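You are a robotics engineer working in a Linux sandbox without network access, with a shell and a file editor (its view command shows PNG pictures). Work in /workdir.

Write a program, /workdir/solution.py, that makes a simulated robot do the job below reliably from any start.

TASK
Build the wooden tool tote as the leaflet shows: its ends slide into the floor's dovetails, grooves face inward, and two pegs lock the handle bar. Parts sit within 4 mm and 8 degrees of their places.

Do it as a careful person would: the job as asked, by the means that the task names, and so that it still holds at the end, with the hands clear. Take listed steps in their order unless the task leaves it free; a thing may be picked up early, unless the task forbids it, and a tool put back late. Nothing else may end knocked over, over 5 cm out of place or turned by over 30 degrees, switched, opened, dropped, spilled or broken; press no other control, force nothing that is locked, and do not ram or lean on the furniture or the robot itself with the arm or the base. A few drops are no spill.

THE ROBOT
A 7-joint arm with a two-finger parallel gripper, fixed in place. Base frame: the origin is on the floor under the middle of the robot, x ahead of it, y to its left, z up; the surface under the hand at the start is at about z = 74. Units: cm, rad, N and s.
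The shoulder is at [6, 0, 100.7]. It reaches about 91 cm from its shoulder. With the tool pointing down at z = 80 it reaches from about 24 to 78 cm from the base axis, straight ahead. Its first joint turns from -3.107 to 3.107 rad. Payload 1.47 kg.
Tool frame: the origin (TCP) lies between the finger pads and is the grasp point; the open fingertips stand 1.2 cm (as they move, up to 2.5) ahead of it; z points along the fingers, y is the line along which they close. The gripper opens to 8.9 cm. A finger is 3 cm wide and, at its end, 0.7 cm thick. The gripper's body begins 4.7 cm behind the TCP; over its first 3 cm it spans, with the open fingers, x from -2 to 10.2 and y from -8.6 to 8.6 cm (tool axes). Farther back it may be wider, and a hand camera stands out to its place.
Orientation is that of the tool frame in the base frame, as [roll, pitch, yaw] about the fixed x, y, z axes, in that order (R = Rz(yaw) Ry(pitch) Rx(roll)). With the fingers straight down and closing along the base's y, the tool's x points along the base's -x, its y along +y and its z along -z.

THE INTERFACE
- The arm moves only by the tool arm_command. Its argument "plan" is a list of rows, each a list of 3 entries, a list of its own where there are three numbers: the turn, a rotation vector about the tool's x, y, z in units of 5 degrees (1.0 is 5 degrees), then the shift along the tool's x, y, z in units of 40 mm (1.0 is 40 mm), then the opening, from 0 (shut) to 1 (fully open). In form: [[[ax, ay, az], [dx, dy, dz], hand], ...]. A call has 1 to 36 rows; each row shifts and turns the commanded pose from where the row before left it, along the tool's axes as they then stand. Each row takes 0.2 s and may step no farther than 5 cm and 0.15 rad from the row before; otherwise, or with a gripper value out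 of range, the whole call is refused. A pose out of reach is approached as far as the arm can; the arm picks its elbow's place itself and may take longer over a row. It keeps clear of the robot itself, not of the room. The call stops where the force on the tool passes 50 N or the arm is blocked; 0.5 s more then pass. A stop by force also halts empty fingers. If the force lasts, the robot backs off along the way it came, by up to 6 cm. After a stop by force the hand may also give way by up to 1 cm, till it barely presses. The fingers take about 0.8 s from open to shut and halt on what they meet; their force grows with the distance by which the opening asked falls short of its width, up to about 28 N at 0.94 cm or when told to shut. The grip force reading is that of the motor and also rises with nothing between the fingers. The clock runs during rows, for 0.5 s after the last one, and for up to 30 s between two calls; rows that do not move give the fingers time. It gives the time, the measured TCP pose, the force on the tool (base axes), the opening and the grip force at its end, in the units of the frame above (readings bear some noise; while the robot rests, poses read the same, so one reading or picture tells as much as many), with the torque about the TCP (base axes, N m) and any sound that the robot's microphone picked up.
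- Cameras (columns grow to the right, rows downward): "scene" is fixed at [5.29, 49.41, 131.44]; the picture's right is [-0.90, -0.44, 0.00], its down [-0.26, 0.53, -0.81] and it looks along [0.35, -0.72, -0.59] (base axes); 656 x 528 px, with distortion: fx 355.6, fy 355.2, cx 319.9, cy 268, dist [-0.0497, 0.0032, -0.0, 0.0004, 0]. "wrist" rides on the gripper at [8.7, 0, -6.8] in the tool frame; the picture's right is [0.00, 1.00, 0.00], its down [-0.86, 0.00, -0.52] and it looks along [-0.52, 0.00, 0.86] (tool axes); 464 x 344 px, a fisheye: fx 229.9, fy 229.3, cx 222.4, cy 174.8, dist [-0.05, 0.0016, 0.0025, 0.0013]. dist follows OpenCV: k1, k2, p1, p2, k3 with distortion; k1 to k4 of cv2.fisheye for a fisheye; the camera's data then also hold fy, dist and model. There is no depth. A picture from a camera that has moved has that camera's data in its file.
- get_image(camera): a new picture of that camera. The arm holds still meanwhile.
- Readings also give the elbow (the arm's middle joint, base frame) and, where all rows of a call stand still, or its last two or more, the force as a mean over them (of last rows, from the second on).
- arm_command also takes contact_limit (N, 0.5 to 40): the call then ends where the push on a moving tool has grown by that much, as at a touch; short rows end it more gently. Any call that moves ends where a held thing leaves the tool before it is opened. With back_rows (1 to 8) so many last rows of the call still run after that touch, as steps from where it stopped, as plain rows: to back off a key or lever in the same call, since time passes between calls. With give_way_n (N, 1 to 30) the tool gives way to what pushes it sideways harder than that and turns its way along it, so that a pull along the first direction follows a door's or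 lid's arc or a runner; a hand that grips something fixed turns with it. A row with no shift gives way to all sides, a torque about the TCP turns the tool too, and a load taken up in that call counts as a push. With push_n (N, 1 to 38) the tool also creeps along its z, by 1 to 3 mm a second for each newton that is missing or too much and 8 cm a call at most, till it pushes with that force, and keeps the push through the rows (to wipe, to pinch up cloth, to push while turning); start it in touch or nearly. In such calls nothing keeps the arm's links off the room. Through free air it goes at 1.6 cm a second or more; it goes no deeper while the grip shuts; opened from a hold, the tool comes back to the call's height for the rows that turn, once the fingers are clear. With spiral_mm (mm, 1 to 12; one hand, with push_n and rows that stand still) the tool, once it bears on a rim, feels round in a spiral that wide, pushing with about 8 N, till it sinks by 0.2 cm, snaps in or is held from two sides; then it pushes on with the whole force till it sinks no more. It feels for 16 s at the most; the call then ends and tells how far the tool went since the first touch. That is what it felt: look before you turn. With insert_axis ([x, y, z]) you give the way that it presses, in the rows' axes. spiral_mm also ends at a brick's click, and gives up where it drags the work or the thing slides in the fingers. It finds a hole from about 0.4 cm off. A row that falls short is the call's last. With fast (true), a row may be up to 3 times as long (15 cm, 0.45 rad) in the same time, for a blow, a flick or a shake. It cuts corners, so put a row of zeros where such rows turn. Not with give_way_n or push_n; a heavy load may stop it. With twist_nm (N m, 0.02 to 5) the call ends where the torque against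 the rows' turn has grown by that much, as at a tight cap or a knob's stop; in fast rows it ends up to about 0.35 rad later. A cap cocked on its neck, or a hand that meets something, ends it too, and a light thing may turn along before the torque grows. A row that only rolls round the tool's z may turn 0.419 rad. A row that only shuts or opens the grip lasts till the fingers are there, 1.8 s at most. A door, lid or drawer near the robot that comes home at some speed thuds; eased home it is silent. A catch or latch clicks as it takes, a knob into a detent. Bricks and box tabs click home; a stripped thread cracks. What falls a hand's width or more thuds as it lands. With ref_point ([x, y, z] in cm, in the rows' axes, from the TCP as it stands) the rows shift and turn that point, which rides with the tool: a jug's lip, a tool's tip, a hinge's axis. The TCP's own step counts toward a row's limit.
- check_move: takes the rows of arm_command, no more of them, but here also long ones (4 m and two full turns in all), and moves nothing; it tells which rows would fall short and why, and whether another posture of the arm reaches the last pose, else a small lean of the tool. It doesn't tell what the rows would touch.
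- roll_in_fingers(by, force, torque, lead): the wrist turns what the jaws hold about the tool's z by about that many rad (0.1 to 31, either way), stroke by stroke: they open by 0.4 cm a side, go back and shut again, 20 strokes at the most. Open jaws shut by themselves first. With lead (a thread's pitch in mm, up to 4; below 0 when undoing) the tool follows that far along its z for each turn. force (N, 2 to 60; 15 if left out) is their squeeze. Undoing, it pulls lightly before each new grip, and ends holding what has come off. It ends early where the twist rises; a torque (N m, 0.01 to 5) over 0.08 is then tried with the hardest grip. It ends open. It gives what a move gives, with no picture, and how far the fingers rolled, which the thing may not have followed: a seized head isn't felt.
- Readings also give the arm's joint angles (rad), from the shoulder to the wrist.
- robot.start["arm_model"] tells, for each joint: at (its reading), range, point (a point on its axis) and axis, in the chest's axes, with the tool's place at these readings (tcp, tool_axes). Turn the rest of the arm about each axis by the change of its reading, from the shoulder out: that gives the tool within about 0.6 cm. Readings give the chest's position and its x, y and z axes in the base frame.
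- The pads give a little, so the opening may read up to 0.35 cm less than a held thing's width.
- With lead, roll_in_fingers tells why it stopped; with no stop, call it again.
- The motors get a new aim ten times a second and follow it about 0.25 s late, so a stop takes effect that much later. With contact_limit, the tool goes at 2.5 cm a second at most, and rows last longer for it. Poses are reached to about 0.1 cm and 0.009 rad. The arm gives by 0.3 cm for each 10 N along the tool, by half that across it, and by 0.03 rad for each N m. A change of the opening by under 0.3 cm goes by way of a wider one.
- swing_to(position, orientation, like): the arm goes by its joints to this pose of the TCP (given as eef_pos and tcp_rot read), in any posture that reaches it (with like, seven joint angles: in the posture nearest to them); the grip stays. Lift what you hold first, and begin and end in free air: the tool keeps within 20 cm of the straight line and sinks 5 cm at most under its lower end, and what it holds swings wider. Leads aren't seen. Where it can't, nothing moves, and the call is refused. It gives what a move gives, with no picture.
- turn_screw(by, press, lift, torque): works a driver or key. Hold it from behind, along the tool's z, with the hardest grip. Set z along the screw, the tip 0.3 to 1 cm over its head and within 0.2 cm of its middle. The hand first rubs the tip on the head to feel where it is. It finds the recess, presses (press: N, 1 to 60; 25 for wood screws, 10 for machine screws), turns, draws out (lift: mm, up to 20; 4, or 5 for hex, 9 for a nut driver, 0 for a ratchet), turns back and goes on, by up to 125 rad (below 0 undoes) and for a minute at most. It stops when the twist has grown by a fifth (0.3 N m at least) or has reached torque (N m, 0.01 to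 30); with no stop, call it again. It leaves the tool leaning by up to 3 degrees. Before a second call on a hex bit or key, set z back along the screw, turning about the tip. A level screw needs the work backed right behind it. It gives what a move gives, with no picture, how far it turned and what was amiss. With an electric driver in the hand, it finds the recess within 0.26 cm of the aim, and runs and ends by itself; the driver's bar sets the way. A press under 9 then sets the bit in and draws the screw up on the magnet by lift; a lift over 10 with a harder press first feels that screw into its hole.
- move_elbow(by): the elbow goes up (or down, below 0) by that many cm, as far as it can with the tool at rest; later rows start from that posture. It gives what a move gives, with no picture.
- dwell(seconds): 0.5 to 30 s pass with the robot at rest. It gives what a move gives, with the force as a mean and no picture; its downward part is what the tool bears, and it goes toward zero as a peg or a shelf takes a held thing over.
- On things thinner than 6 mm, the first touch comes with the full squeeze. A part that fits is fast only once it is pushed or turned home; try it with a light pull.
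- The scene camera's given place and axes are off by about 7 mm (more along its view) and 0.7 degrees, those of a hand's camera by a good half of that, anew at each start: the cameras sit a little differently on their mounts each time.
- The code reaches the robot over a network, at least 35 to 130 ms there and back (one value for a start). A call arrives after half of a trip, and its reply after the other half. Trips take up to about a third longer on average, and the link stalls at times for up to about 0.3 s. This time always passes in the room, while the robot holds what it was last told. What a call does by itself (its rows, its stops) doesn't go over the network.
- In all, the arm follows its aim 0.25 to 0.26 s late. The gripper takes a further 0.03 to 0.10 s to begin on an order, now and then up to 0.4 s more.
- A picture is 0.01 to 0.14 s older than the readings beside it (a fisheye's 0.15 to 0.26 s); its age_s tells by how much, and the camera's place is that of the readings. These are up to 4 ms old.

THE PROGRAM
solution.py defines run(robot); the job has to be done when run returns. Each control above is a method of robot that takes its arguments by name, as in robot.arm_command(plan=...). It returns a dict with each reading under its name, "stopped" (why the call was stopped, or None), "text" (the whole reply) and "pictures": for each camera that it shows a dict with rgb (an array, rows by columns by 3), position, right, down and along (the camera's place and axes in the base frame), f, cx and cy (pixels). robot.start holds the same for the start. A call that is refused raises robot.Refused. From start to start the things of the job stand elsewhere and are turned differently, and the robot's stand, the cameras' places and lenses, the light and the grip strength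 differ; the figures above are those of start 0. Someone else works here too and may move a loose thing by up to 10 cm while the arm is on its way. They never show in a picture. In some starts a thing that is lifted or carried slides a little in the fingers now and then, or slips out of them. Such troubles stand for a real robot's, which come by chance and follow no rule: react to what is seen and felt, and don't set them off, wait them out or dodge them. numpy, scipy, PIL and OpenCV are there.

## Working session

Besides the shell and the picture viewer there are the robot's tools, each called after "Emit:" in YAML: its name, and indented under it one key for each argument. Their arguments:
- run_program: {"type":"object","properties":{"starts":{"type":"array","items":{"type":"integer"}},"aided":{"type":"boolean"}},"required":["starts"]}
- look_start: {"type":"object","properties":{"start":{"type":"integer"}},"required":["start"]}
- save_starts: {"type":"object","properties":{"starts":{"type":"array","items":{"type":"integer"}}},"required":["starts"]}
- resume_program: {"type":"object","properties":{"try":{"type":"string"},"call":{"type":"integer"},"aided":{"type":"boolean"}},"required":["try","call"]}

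Start 0 reads:
t: 0.0
eef_pos: [35.98, 14.59, 104.19]
tcp_rot: [3.142, 0.0, -3.141]
ft_force: [0.6, -0.9, -0.9]
moment: [0.03, 0.01, 0.01]
width: 8.88
finger_force: 0.0
joint angles: [1.079, -0.578, -0.483, 2.285, -0.262, 1.386, -2.429]
elbow: [2.42, -11.8, 127.61]
chest position: [-0.0, 0.02, 100.7]
chest axes: [[1.0, 0.0004, 0.0], [-0.0004, 1.0, 0.0], [0.0, 0.0, 1.0]]
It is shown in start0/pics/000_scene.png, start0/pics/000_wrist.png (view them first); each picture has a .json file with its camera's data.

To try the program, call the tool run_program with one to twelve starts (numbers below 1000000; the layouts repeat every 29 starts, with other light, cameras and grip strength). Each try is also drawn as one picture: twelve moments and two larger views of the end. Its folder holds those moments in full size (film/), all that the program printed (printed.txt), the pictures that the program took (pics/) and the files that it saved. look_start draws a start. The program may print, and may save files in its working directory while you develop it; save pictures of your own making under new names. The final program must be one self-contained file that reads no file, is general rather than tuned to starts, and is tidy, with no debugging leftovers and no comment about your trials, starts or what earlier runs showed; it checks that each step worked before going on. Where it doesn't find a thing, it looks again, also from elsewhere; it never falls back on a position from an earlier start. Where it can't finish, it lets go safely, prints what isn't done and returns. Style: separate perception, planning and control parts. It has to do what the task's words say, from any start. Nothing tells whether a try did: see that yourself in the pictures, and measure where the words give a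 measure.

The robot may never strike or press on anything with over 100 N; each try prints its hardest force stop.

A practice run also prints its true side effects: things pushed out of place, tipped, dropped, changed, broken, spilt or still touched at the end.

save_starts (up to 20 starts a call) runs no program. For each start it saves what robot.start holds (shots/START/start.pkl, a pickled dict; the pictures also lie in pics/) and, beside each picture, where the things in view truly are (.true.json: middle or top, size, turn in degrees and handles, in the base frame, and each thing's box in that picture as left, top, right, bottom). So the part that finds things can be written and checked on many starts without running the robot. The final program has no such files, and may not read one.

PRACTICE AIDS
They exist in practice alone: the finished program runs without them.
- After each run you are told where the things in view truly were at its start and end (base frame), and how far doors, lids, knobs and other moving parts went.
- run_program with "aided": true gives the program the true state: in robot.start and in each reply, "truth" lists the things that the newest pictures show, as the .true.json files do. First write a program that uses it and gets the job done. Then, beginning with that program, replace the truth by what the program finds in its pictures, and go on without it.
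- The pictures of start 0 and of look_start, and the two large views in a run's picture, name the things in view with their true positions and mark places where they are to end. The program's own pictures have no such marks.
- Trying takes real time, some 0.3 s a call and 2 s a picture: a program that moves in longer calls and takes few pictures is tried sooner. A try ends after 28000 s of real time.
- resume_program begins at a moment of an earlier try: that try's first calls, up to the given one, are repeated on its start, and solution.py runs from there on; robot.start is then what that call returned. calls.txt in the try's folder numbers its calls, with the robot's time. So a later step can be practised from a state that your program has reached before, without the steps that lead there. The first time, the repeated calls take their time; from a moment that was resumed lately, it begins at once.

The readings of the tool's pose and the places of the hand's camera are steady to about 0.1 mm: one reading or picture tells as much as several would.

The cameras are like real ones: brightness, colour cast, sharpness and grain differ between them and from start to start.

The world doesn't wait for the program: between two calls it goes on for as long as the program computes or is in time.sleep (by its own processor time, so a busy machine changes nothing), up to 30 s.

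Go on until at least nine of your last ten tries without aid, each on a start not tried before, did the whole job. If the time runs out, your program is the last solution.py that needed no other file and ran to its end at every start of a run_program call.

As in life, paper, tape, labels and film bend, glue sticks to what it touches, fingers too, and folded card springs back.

```bash
cd /workdir; ls -laR . | head -50; cat start0/pics/*.json; nproc; free -g; python3 -c "import cv2, numpy, scipy; print(cv2.__version__, numpy.__version__, scipy.__version__)"; pip list 2>/dev/null
```

```text
.:
total 16
drwxr-xr-x  4 agent agent 4096 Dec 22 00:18 .
drwxr-xr-x 22 root  root  4096 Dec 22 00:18 ..
drwxr-xr-x  2 agent agent 4096 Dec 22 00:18 pics
drwxr-xr-x  3 agent agent 4096 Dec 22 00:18 start0

./pics:
total 8
drwxr-xr-x 2 agent agent 4096 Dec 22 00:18 .
drwxr-xr-x 4 agent agent 4096 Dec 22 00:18 ..

./start0:
total 12
drwxr-xr-x 3 agent agent 4096 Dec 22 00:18 .
drwxr-xr-x 4 agent agent 4096 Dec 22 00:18 ..
drwxr-xr-x 2 agent agent 4096 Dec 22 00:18 pics

./start0/pics:
total 704
drwxr-xr-x 2 agent agent   4096 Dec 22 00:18 .
drwxr-xr-x 3 agent agent   4096 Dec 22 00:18 ..
-rw-r--r-- 1 agent agent    272 Jan  1  1970 000_scene.json
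-rw-r--r-- 1 agent agent 457911 Jan  1  1970 000_scene.png
-rw-r--r-- 1 agent agent    267 Jan  1  1970 000_wrist.json
-rw-r--r-- 1 agent agent 245574 Jan  1  1970 000_wrist.png
{"position": [5.29, 49.41, 131.44], "right": [-0.8991, -0.4377, 0.0], "down": [-0.2593, 0.5328, -0.8055], "along": [0.3525, -0.7243, -0.5926], "f": 355.6, "cx": 319.9, "cy": 268.0, "fy": 355.2, "dist": [-0.0497, 0.0032, -0.0, 0.0004, 0], "model": "radial", "age_s": 0.029}{"position": [27.25, 14.66, 110.95], "right": [-0.0011, 1.0, 0.0006], "down": [0.8561, 0.0006, 0.5168], "along": [0.5168, 0.0011, -0.8561], "f": 229.9, "cx": 222.4, "cy": 174.8, "fy": 229.3, "dist": [-0.05, 0.0016, 0.0025, 0.0013], "model": "fisheye", "age_s": 0.216}2
               total        used        free      shared  buff/cache   available
Mem:               3           0           3           0           0           3
Swap:              0           0           0
4.12.0 2.3.5 1.16.1
```

View /workdir/start0/pics/000_scene.png

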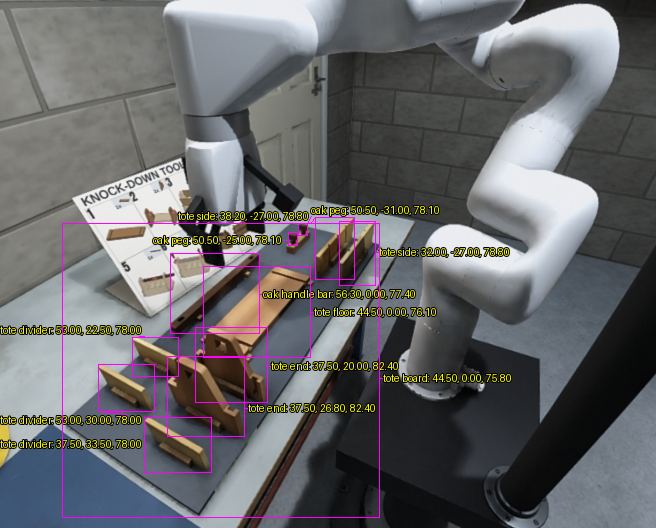

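View /workdir/start0/pics/000_wrist.png

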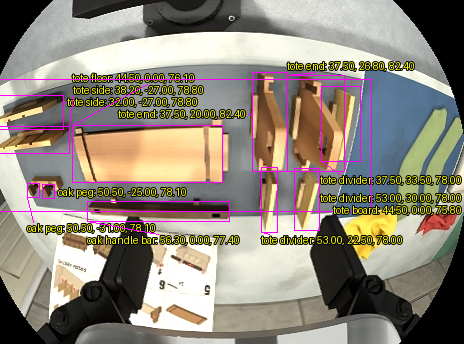

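Emit:
save_starts:
  starts: [0,1,2,3,4,5,6,7,8,9,10,11,12,13,14,15,16,17,18,19]

```text
shots/0: start.pkl, pics/000_scene.true.json, pics/000_wrist.true.json
shots/1: start.pkl, pics/000_scene.true.json, pics/000_wrist.true.json
shots/2: start.pkl, pics/000_scene.true.json, pics/000_wrist.true.json
shots/3: start.pkl, pics/000_scene.true.json, pics/000_wrist.true.json
shots/4: start.pkl, pics/000_scene.true.json, pics/000_wrist.true.json
shots/5: start.pkl, pics/000_scene.true.json, pics/000_wrist.true.json
shots/6: start.pkl, pics/000_scene.true.json, pics/000_wrist.true.json
shots/7: start.pkl, pics/000_scene.true.json, pics/000_wrist.true.json
shots/8: start.pkl, pics/000_scene.true.json, pics/000_wrist.true.json
shots/9: start.pkl, pics/000_scene.true.json, pics/000_wrist.true.json
shots/10: start.pkl, pics/000_scene.true.json, pics/000_wrist.true.json
shots/11: start.pkl, pics/000_scene.true.json, pics/000_wrist.true.json
shots/12: start.pkl, pics/000_scene.true.json, pics/000_wrist.true.json
shots/13: start.pkl, pics/000_scene.true.json, pics/000_wrist.true.json
shots/14: start.pkl, pics/000_scene.true.json, pics/000_wrist.true.json
shots/15: start.pkl, pics/000_scene.true.json, pics/000_wrist.true.json
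shots/16: start.pkl, pics/000_scene.true.json, pics/000_wrist.true.json
shots/17: start.pkl, pics/000_scene.true.json, pics/000_wrist.true.json
shots/18: start.pkl, pics/000_scene.true.json, pics/000_wrist.true.json
shots/19: start.pkl, pics/000_scene.true.json, pics/000_wrist.true.json
```

Emit:
look_start:
  start: 1

```text
t: 0.0
eef_pos: [8.94, 41.11, 105.61]
tcp_rot: [3.142, 0.0, -3.142]
ft_force: [-0.6, -0.2, -0.2]
moment: [0.03, -0.03, 0.0]
width: 8.88
finger_force: 0.0
joint angles: [1.489, -0.227, 0.009, 2.025, 0.002, 1.344, -1.644]
elbow: [5.9, -1.42, 130.25]
chest position: [-0.01, -0.01, 100.7]
chest axes: [[1.0, 0.0, 0.0], [0.0, 1.0, 0.0], [0.0, 0.0, 1.0]]
pictures: runs/002_start1/pics/000_scene.png, runs/002_start1/pics/000_wrist.png
```

Emit:
save_starts:
  starts: [20,21,22,23,24,25,26,27,28]

```text
shots/20: start.pkl, pics/000_scene.true.json, pics/000_wrist.true.json
shots/21: start.pkl, pics/000_scene.true.json, pics/000_wrist.true.json
shots/22: start.pkl, pics/000_scene.true.json, pics/000_wrist.true.json
shots/23: start.pkl, pics/000_scene.true.json, pics/000_wrist.true.json
shots/24: start.pkl, pics/000_scene.true.json, pics/000_wrist.true.json
shots/25: start.pkl, pics/000_scene.true.json, pics/000_wrist.true.json
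shots/26: start.pkl, pics/000_scene.true.json, pics/000_wrist.true.json
shots/27: start.pkl, pics/000_scene.true.json, pics/000_wrist.true.json
shots/28: start.pkl, pics/000_scene.true.json, pics/000_wrist.true.json
```

```bash
cd /workdir; ls -R shots/0; cat shots/0/pics/000_scene.true.json; echo; cat shots/0/pics/000_wrist.true.json; python3 -c "
import pickle
d=pickle.load(open('shots/0/start.pkl','rb'))
for k,v in d.items():
    if k=='pictures':
        for c,p in v.items(): print(c,{a:(b if a!='rgb' else b.shape) for a,b in p.items()})
    else: print(k,v)
"
```

```text
shots/0:
pics
start.pkl

shots/0/pics:
000_scene.json
000_scene.png
000_scene.true.json
000_wrist.json
000_wrist.png
000_wrist.true.json
{"time_s": 0.0, "things": [{"name": "tote end", "centre": [37.5, 20.0, 82.4], "size": [1.2, 13.8, 14.5], "yaw": -90.0, "tilt": 0, "foot_top_z": [75.2, 89.7], "box": [195, 327, 267, 402]}, {"name": "tote side", "centre": [32.0, -27.0, 78.8], "size": [22.9, 1.0, 7.2], "yaw": -90.0, "tilt": 0, "foot_top_z": [75.2, 82.4], "box": [339, 221, 375, 285]}, {"name": "oak peg", "centre": [50.5, -25.0, 78.1], "size": [1.2, 2.4, 5.0], "yaw": -90.0, "tilt": 0, "foot_top_z": [75.6, 80.6], "box": [288, 232, 297, 245]}, {"name": "tote end", "centre": [37.5, 26.8, 82.4], "size": [1.2, 13.8, 14.5], "yaw": 90.0, "tilt": 0, "foot_top_z": [75.2, 89.7], "box": [167, 356, 244, 436]}, {"name": "tote side", "centre": [38.2, -27.0, 78.8], "size": [22.9, 1.0, 7.2], "yaw": 90.0, "tilt": 0, "foot_top_z": [75.2, 82.4], "box": [315, 217, 354, 279]}, {"name": "oak peg", "centre": [50.5, -31.0, 78.1], "size": [1.2, 2.4, 5.0], "yaw": -90.0, "tilt": 0, "foot_top_z": [75.6, 80.6], "box": [298, 223, 307, 235]}, {"name": "tote divider", "centre": [37.5, 33.5, 78.0], "size": [0.8, 10.9, 5.7], "yaw": -90.0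, "tilt": 0, "foot_top_z": [75.2, 80.9], "box": [144, 417, 211, 472]}, {"name": "tote divider", "centre": [53.0, 22.5, 78.0], "size": [0.8, 10.9, 5.7], "yaw": -90.0, "tilt": 0, "foot_top_z": [75.2, 80.9], "box": [132, 337, 178, 376]}, {"name": "tote divider", "centre": [53.0, 30.0, 78.0], "size": [0.8, 10.9, 5.7], "yaw": -90.0, "tilt": 0, "foot_top_z": [75.2, 80.9], "box": [98, 364, 154, 411]}, {"name": "oak handle bar", "centre": [56.3, 0.0, 77.4], "size": [30.6, 2.0, 2.0], "yaw": -90.0, "tilt": 0, "foot_top_z": [76.4, 78.4], "box": [170, 253, 259, 333]}, {"name": "tote floor", "centre": [44.5, 0.0, 76.1], "size": [28.0, 10.0, 1.8], "yaw": -90.0, "tilt": 0, "foot_top_z": [75.2, 77.0], "box": [203, 266, 310, 357]}, {"name": "tote board", "centre": [44.5, 0.0, 75.8], "size": [78.0, 30.0, 3.6], "yaw": -90.0, "tilt": 0, "foot_top_z": [74.0, 77.6], "box": [62, 223, 379, 517]}]}
{"time_s": 0.0, "things": [{"name": "tote end", "centre": [37.5, 20.0, 82.4], "size": [1.2, 13.8, 14.5], "yaw": -90.0, "tilt": 0, "foot_top_z": [75.2, 89.7], "box": [252, 72, 287, 171]}, {"name": "tote side", "centre": [32.0, -27.0, 78.8], "size": [22.9, 1.0, 7.2], "yaw": -90.0, "tilt": 0, "foot_top_z": [75.2, 82.4], "box": [-15, 95, 63, 129]}, {"name": "oak peg", "centre": [50.5, -25.0, 78.1], "size": [1.2, 2.4, 5.0], "yaw": -90.0, "tilt": 0, "foot_top_z": [75.6, 80.6], "box": [42, 184, 54, 198]}, {"name": "tote end", "centre": [37.5, 26.8, 82.4], "size": [1.2, 13.8, 14.5], "yaw": 90.0, "tilt": 0, "foot_top_z": [75.2, 89.7], "box": [287, 75, 344, 171]}, {"name": "tote side", "centre": [38.2, -27.0, 78.8], "size": [22.9, 1.0, 7.2], "yaw": 90.0, "tilt": 0, "foot_top_z": [75.2, 82.4], "box": [-7, 126, 69, 153]}, {"name": "oak peg", "centre": [50.5, -31.0, 78.1], "size": [1.2, 2.4, 5.0], "yaw": -90.0, "tilt":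 0, "foot_top_z": [75.6, 80.6], "box": [27, 183, 39, 197]}, {"name": "tote divider", "centre": [37.5, 33.5, 78.0], "size": [0.8, 10.9, 5.7], "yaw": -90.0, "tilt": 0, "foot_top_z": [75.2, 80.9], "box": [321, 86, 360, 161]}, {"name": "tote divider", "centre": [53.0, 22.5, 78.0], "size": [0.8, 10.9, 5.7], "yaw": -90.0, "tilt": 0, "foot_top_z": [75.2, 80.9], "box": [261, 167, 277, 232]}, {"name": "tote divider", "centre": [53.0, 30.0, 78.0], "size": [0.8, 10.9, 5.7], "yaw": -90.0, "tilt": 0, "foot_top_z": [75.2, 80.9], "box": [294, 168, 319, 230]}, {"name": "oak handle bar", "centre": [56.3, 0.0, 77.4], "size": [30.6, 2.0, 2.0], "yaw": -90.0, "tilt": 0, "foot_top_z": [76.4, 78.4], "box": [87, 201, 229, 221]}, {"name": "tote floor", "centre": [44.5, 0.0, 76.1], "size": [28.0, 10.0, 1.8], "yaw": -90.0, "tilt": 0, "foot_top_z": [75.2, 77.0], "box": [72, 125, 222, 182]}, {"name": "tote board", "centre": [44.5, 0.0, 75.8], "size": [78.0, 30.0, 3.6], "yaw": -90.0, "tilt": 0, "foot_top_z": [74.0, 77.6], "box": [-3, 79, 371, 211]}]}stopped None
text t: 0.0
eef_pos: [35.98, 14.59, 104.19]
tcp_rot: [3.142, 0.0, -3.141]
ft_force: [0.6, -0.9, -0.9]
moment: [0.03, 0.01, 0.01]
width: 8.88
finger_force: 0.0
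joint angles: [1.079, -0.578, -0.483, 2.285, -0.262, 1.386, -2.429]
elbow: [2.42, -11.8, 127.61]
chest position: [-0.0, 0.02, 100.7]
chest axes: [[1.0, 0.0004, 0.0], [-0.0004, 1.0, 0.0], [0.0, 0.0, 1.0]]
t 0.0
eef_pos [35.98, 14.59, 104.19]
tcp_rot [3.142, 0.0, -3.141]
ft_force [0.6, -0.9, -0.9]
moment [0.03, 0.01, 0.01]
width 8.88
finger_force 0.0
joint angles [1.079, -0.578, -0.483, 2.285, -0.262, 1.386, -2.429]
elbow [2.42, -11.8, 127.61]
chest position [-0.0, 0.02, 100.7]
chest axes [[1.0, 0.0004, 0.0], [-0.0004, 1.0, 0.0], [0.0, 0.0, 1.0]]
scene {'position': array([  5.29,  49.41, 131.44]), 'right': array([-0.8991, -0.4377,  0.    ]), 'down': array([-0.2593,  0.5328, -0.8055]), 'along': array([ 0.3525, -0.7243, -0.5926]), 'f': 355.6, 'cx': 319.9, 'cy': 268.0, 'fy': 355.2, 'dist': array([-0.0497,  0.0032, -0.    ,  0.0004,  0.    ]), 'model': 'radial', 'age_s': 0.029, 'rgb': (528, 656, 3)}
wrist {'position': array([ 27.25,  14.66, 110.95]), 'right': array([-1.1e-03,  1.0e+00,  6.0e-04]), 'down': array([8.561e-01, 6.000e-04, 5.168e-01]), 'along': array([ 0.5168,  0.0011, -0.8561]), 'f': 229.9, 'cx': 222.4, 'cy': 174.8, 'fy': 229.3, 'dist': array([-0.05  ,  0.0016,  0.0025,  0.0013]), 'model': 'fisheye', 'age_s': 0.216, 'rgb': (344, 464, 3)}
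arm_model {'at': [1.07896, -0.57718, -0.48398, 2.28446, -0.26128, 1.38632, -2.42897], 'range': [[-3.05433, 3.05433], [-2.02458, 2.05949], [-3.05433, 3.05433], [-0.05236, 3.15905], [-3.05433, 3.05433], [-1.65806, 3.10669], [-3.05433, 3.05433]], 'point': [[6.0, 0.0, 0.0], [6.0, 0.0, 0.0], [-1.55, -14.09, 24.55], [2.44, -11.81, 27.09], [30.26, 9.6, 28.16], [30.26, 9.6, 28.16], [36.01, 14.57, 18.46]], 'axis': [[0.0, 0.0, 1.0], [-0.8815, 0.4722, 0.0], [-0.2577, -0.4809, 0.838], [-0.5961, 0.7617, 0.2539], [0.7435, 0.643, -0.1836], [-0.6542, 0.7564, 0.0], [0.0, -0.0001, -1.0]], 'slides': [False, False, False, False, False, False, False], 'tcp': [36.0, 14.57, 3.48], 'tool_axes': [[-1.0, -0.0005, 0.0], [-0.0005, 1.0, -0.0001], [0.0, -0.0001, -1.0]]}
```

View /workdir/runs/002_start1/pics/000_scene.png

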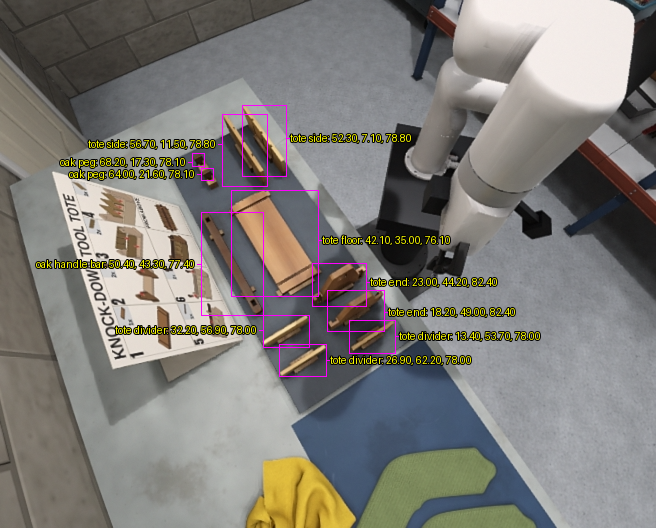

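```bash
cd /workdir; mkdir -p dev; cat > dev/layouts.py <<'E'
import json,pickle,numpy as np
for s in range(29):
    d=pickle.load(open(f'shots/{s}/start.pkl','rb'))
    T={}
    th=json.load(open(f'shots/{s}/pics/000_scene.true.json'))['things']
    th2=json.load(open(f'shots/{s}/pics/000_wrist.true.json'))['things']
    for t in th2:
        if not any(t['name']==u['name'] and t['centre']==u['centre'] for u in th): th.append(t)
    b=[t for t in th if t['name']=='tote board'][0]
    a=np.radians(b['yaw']); R=np.array([[np.cos(a),np.sin(a)],[-np.sin(a),np.cos(a)]])
    print('START',s,'board',b['centre'],b['size'],b['yaw'],b['foot_top_z'],'eef',d['eef_pos'],d['tcp_rot'],'chest',d['chest position'], 'scene',d['pictures']['scene']['position'] if 'pictures' in d else d['scene']['position'])
    for t in sorted(th,key=lambda t:t['name']):
        if t is b: continue
        p=R@(np.array(t['centre'][:2])-b['centre'][:2])
        print('    %-15s %6.1f %6.1f %5.1f yaw %6.1f'%(t['name'],p[0],p[1],t['centre'][2]-b['foot_top_z'][0],(t['yaw']-b['yaw']+180)%360-180),t['size'],t['tilt'])
E
python3 dev/layouts.py > dev/layouts.txt; grep START dev/layouts.txt; head -80 dev/layouts.txt
```

```text
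START 0 board [44.5, 0.0, 75.8] [78.0, 30.0, 3.6] -90.0 [74.0, 77.6] eef [35.98, 14.59, 104.19] [3.142, 0.0, -3.141] chest [-0.0, 0.02, 100.7] scene [  5.29  49.41 131.44]
START 0 board [44.5, 0.0, 75.8] [78.0, 30.0, 3.6] -90.0 [74.0, 77.6] eef [35.98, 14.59, 104.19] [3.142, 0.0, -3.141] chest [-0.0, 0.02, 100.7] scene [  5.29  49.41 131.44]
    oak handle bar     0.0   11.8   3.4 yaw    0.0 [30.6, 2.0, 2.0] 0
    oak peg           25.0    6.0   4.1 yaw    0.0 [1.2, 2.4, 5.0] 0
    oak peg           31.0    6.0   4.1 yaw    0.0 [1.2, 2.4, 5.0] 0
    tote divider     -33.5   -7.0   4.0 yaw    0.0 [0.8, 10.9, 5.7] 0
    tote divider     -22.5    8.5   4.0 yaw    0.0 [0.8, 10.9, 5.7] 0
    tote divider     -30.0    8.5   4.0 yaw    0.0 [0.8, 10.9, 5.7] 0
    tote end         -20.0   -7.0   8.4 yaw    0.0 [1.2, 13.8, 14.5] 0
    tote end         -26.8   -7.0   8.4 yaw -180.0 [1.2, 13.8, 14.5] 0
    tote floor         0.0    0.0   2.1 yaw    0.0 [28.0, 10.0, 1.8] 0
    tote side         27.0  -12.5   4.8 yaw    0.0 [22.9, 1.0, 7.2] 0
    tote side         27.0   -6.3   4.8 yaw -180.0 [22.9, 1.0, 7.2] 0Traceback (most recent call last):
  File "/workdir/dev/layouts.py", line 9, in <module>
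    b=[t for t in th if t['name']=='tote board'][0]
      ~~~~~~~~~~~~~~~~~~~~~~~~~~~~~~~~~~~~~~~~~~^^^
IndexError: list index out of range
```

```bash
cd /workdir; python3 -c "
import cv2,numpy as np
for k,rng in enumerate([range(0,9),range(9,18),range(18,27)]):
    ims=[cv2.imread(f'shots/{s}/pics/000_scene.png') for s in rng]
    for i,s in zip(ims,rng): cv2.putText(i,str(s),(10,30),0,1,(0,0,255),2)
    cv2.imwrite(f'dev/scenes{k}.png',np.vstack([np.hstack(ims[i:i+3]) for i in (0,3,6)]))
"
```

```text
(no output)
```

View /workdir/dev/scenes0.png

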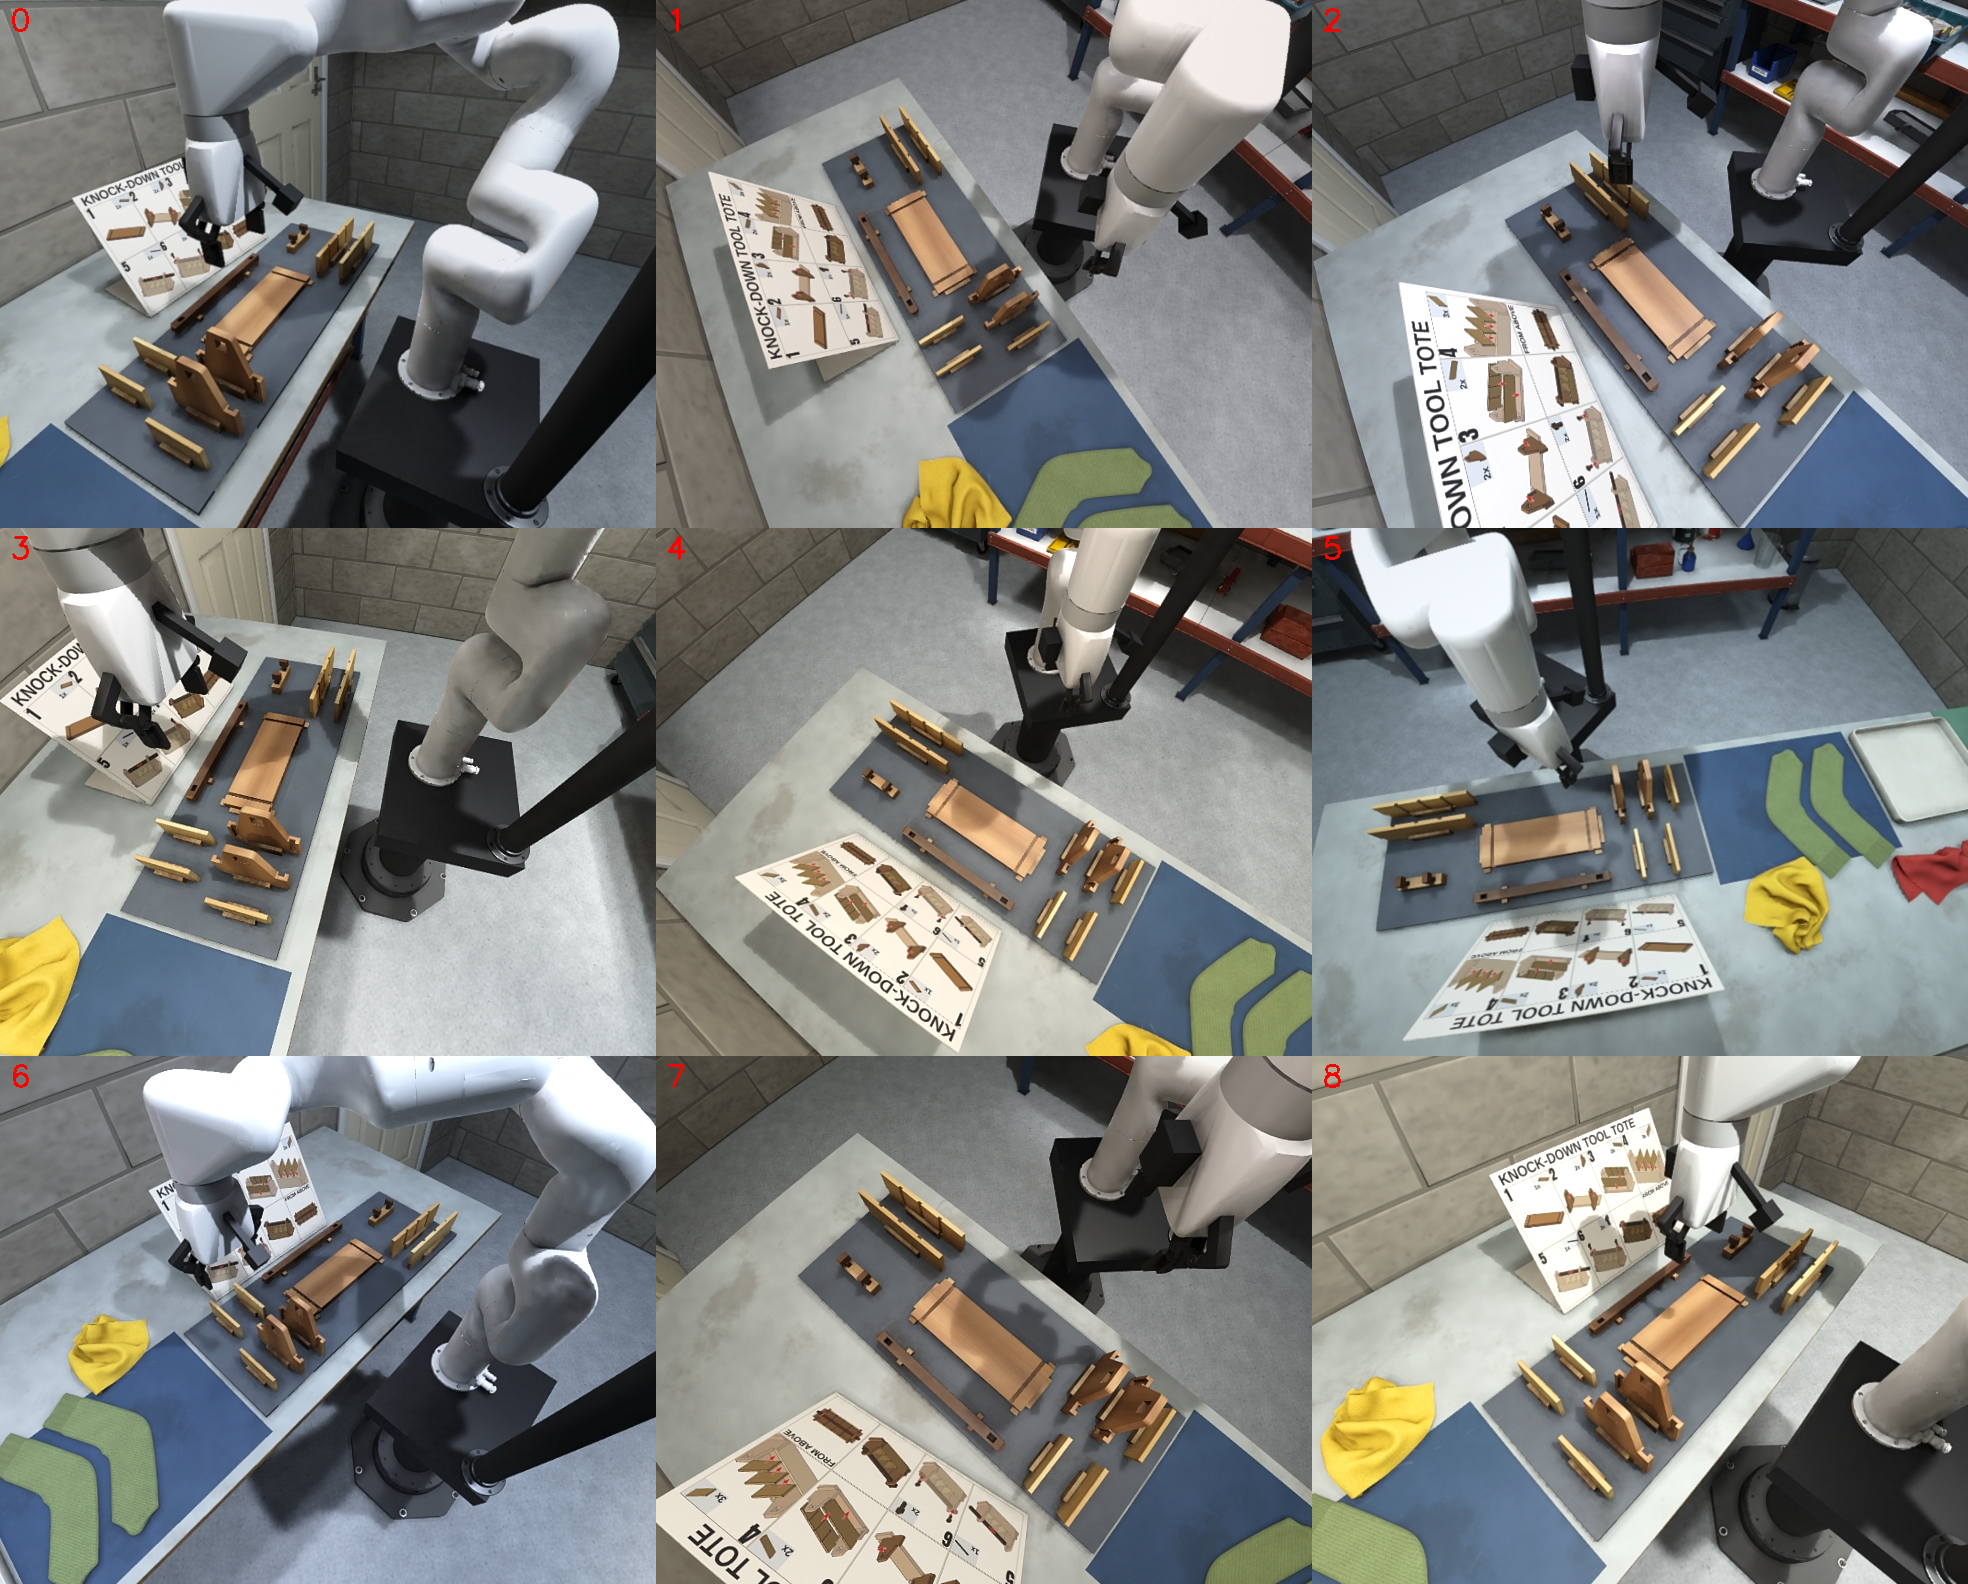

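```bash
cd /workdir; cat > dev/layouts.py <<'E'
import json,pickle,numpy as np
for s in range(29):
    d=pickle.load(open(f'shots/{s}/start.pkl','rb'))
    T={}
    th=json.load(open(f'shots/{s}/pics/000_scene.true.json'))['things']
    th2=json.load(open(f'shots/{s}/pics/000_wrist.true.json'))['things']
    for t in th2:
        if not any(t['name']==u['name'] and t['centre']==u['centre'] for u in th): th.append(t)
    b=[t for t in th if t['name']=='tote floor'][0]
    a=np.radians(b['yaw']); R=np.array([[np.cos(a),np.sin(a)],[-np.sin(a),np.cos(a)]])
    c=np.array(b['centre'][:2])-[6,0]
    print('START',s,'floor',b['centre'],b['yaw'],b['foot_top_z'],'shoulder in kit',np.round(R@-c,1),'eef',d['eef_pos'],d['tcp_rot'],'chest',d['chest position'], 'scene',d['scene']['position'], d['joint angles'],list(d.keys())[-4:])
    for t in sorted(th,key=lambda t:t['name']):
        if t is b: continue
        p=R@(np.array(t['centre'][:2])-b['centre'][:2])
        print('    %-15s %6.1f %6.1f %5.1f yaw %6.1f'%(t['name'],p[0],p[1],t['centre'][2]-b['foot_top_z'][0],(t['yaw']-b['yaw']+180)%360-180),t['size'],t['tilt'])
E
python3 dev/layouts.py > dev/layouts.txt; grep START dev/layouts.txt; grep -v START dev/layouts.txt | sort | uniq -c
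```

```text
Traceback (most recent call last):
  File "/workdir/dev/layouts.py", line 12, in <module>
    print('START',s,'floor',b['centre'],b['yaw'],b['foot_top_z'],'shoulder in kit',np.round(R@-c,1),'eef',d['eef_pos'],d['tcp_rot'],'chest',d['chest position'], 'scene',d['scene']['position'], d['joint angles'],list(d.keys())[-4:])
                                                                                                                                                                         ~^^^^^^^^^
KeyError: 'scene'
```

```bash
cd /workdir; sed -i "s/d\['scene'\]/d['pictures']['scene']/; s/,list(d.keys())\[-4:\]//" dev/layouts.py; python3 dev/layouts.py > dev/layouts.txt; grep START dev/layouts.txt; grep -v START dev/layouts.txt | sort | uniq -c
```

```text
START 0 floor [44.5, 0.0, 76.1] -90.0 [75.2, 77.0] shoulder in kit [ -0.  -38.5] eef [35.98, 14.59, 104.19] [3.142, 0.0, -3.141] chest [-0.0, 0.02, 100.7] scene [  5.29  49.41 131.44] [1.079, -0.578, -0.483, 2.285, -0.262, 1.386, -2.429]
START 1 floor [42.1, 35.0, 76.1] -45.0 [75.2, 77.0] shoulder in kit [ -0.8 -50.3] eef [8.94, 41.11, 105.61] [3.142, 0.0, -3.142] chest [-0.01, -0.01, 100.7] scene [ 22.06  64.74 147.15] [1.489, -0.227, 0.009, 2.025, 0.002, 1.344, -1.644]
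START 2 floor [38.5, 38.5, 76.1] -45.0 [75.2, 77.0] shoulder in kit [  4.2 -50.2] eef [44.14, 30.05, 104.61] [-3.141, 0.0, 3.141] chest [0.0, -0.01, 100.7] scene [ 40.05  64.6  131.21] [0.627, 0.021, 0.04, 1.789, -0.002, 1.332, -2.473]
START 3 floor [44.5, 10.0, 76.1] -90.0 [75.2, 77.0] shoulder in kit [ 10.  -38.5] eef [46.1, 26.7, 105.73] [-3.142, 0.0, -3.14] chest [0.0, -0.01, 100.69] scene [ 22.11  49.58 131.22] [0.569, 0.007, 0.019, 1.773, 0.0, 1.361, -2.555]
START 4 floor [35.0, 49.1, 76.1] -45.0 [75.2, 77.0] shoulder in kit [ 14.2 -55.2] eef [18.53, 32.19, 103.2] [-3.141, 0.0, -3.142] chest [0.0, 0.01, 100.71] scene [ 39.95  64.73 147.15] [1.22, -0.456, -0.016, 2.288, -0.007, 1.307, -1.936]
START 5 floor [35.0, 35.0, 76.1] -45.0 [75.2, 77.0] shoulder in kit [  4.2 -45.3] eef [26.15, 38.18, 102.24] [-3.141, 0.0, 3.141] chest [0.0, -0.01, 100.7] scene [ 39.73  64.81 147.17] [1.073, -0.157, 0.01, 2.051, 0.002, 1.248, -2.058]
START 6 floor [44.5, 0.0, 76.1] -90.0 [75.2, 77.0] shoulder in kit [ -0.  -38.5] eef [44.11, 30.09, 103.77] [-3.141, 0.0, -3.142] chest [0.0, 0.0, 100.71] scene [  5.31  49.68 147.24] [0.628, 0.021, 0.04, 1.813, -0.002, 1.307, -2.473]
START 7 floor [38.5, 38.5, 76.1] -45.0 [75.2, 77.0] shoulder in kit [  4.2 -50.2] eef [19.41, 31.78, 103.96] [-3.141, 0.0, 3.142] chest [0.0, -0.01, 100.69] scene [ 39.98  49.78 131.13] [1.107, -0.457, 0.052, 2.269, 0.024, 1.33, -1.993]
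START 8 floor [44.5, 10.0, 76.1] -90.0 [75.2, 77.0] shoulder in kit [ 10.  -38.5] eef [44.51, 12.67, 99.37] [-3.141, 0.0, -3.141] chest [0.0, -0.01, 100.69] scene [ 22.36  49.63 131.29] [1.499, -0.489, -1.014, 2.187, -0.433, 1.258, -2.457]
      2     oak handle bar     0.0   11.7   2.2 yaw    0.0 [30.6, 2.0, 2.0] 0
      4     oak handle bar     0.0   11.8   2.2 yaw    0.0 [30.6, 2.0, 2.0] 0
      2     oak handle bar     0.0   11.9   2.2 yaw    0.0 [30.6, 2.0, 2.0] 0
      1     oak handle bar    -0.1   11.8   2.2 yaw    0.0 [30.6, 2.0, 2.0] 0
      7     oak peg           25.0    6.0   2.9 yaw    0.0 [1.2, 2.4, 5.0] 0
      2     oak peg           25.0    6.1   2.9 yaw    0.0 [1.2, 2.4, 5.0] 0
      1     oak peg           31.0    5.9   2.9 yaw    0.0 [1.2, 2.4, 5.0] 0
      5     oak peg           31.0    6.0   2.9 yaw    0.0 [1.2, 2.4, 5.0] 0
      3     oak peg           31.0    6.1   2.9 yaw    0.0 [1.2, 2.4, 5.0] 0
      8     tote board         0.0    0.0   0.6 yaw    0.0 [78.0, 30.0, 3.6] 0
      6     tote divider     -22.5    8.5   2.8 yaw    0.0 [0.8, 10.9, 5.7] 0
      3     tote divider     -22.6    8.6   2.8 yaw    0.0 [0.8, 10.9, 5.7] 0
      6     tote divider     -30.0    8.5   2.8 yaw    0.0 [0.8, 10.9, 5.7] 0
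      3     tote divider     -30.1    8.6   2.8 yaw    0.0 [0.8, 10.9, 5.7] 0
      1     tote divider     -33.4   -7.0   2.8 yaw    0.0 [0.8, 10.9, 5.7] 0
      3     tote divider     -33.5   -6.9   2.8 yaw    0.0 [0.8, 10.9, 5.7] 0
      4     tote divider     -33.5   -7.0   2.8 yaw    0.0 [0.8, 10.9, 5.7] 0
      1     tote divider     -33.5   -7.1   2.8 yaw    0.0 [0.8, 10.9, 5.7] 0
      9     tote end         -20.0   -7.0   7.2 yaw    0.0 [1.2, 13.8, 14.5] 0
      9     tote end         -26.8   -7.0   7.2 yaw -180.0 [1.2, 13.8, 14.5] 0
      1     tote leaflet       3.8   30.0  12.1 yaw   -3.0 [42.0, 19.3, 26.5] 0
      1     tote leaflet       5.8   30.6  12.1 yaw    0.0 [42.0, 19.3, 26.5] 0
      1     tote leaflet      -5.9   26.7  12.1 yaw   -1.0 [42.0, 19.3, 26.5] 0
      1     tote leaflet      -7.8   27.1  12.1 yaw   -1.0 [42.0, 19.3, 26.5] 0
      1     tote leaflet      -8.5   30.3  12.1 yaw  -10.0 [42.0, 19.3, 26.5] 0
      3     tote side         26.9   -6.3   3.6 yaw -180.0 [22.9, 1.0, 7.2] 0
      1     tote side         26.9  -12.5   3.6 yaw    0.0 [22.9, 1.0, 7.2] 0
      2     tote side         27.0   -6.2   3.6 yaw -180.0 [22.9, 1.0, 7.2] 0
      4     tote side         27.0   -6.3   3.6 yaw -180.0 [22.9, 1.0, 7.2] 0
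      4     tote side         27.0  -12.4   3.6 yaw    0.0 [22.9, 1.0, 7.2] 0
      4     tote side         27.0  -12.5   3.6 yaw    0.0 [22.9, 1.0, 7.2] 0Traceback (most recent call last):
  File "/workdir/dev/layouts.py", line 9, in <module>
    b=[t for t in th if t['name']=='tote floor'][0]
      ~~~~~~~~~~~~~~~~~~~~~~~~~~~~~~~~~~~~~~~~~~^^^
IndexError: list index out of range
```

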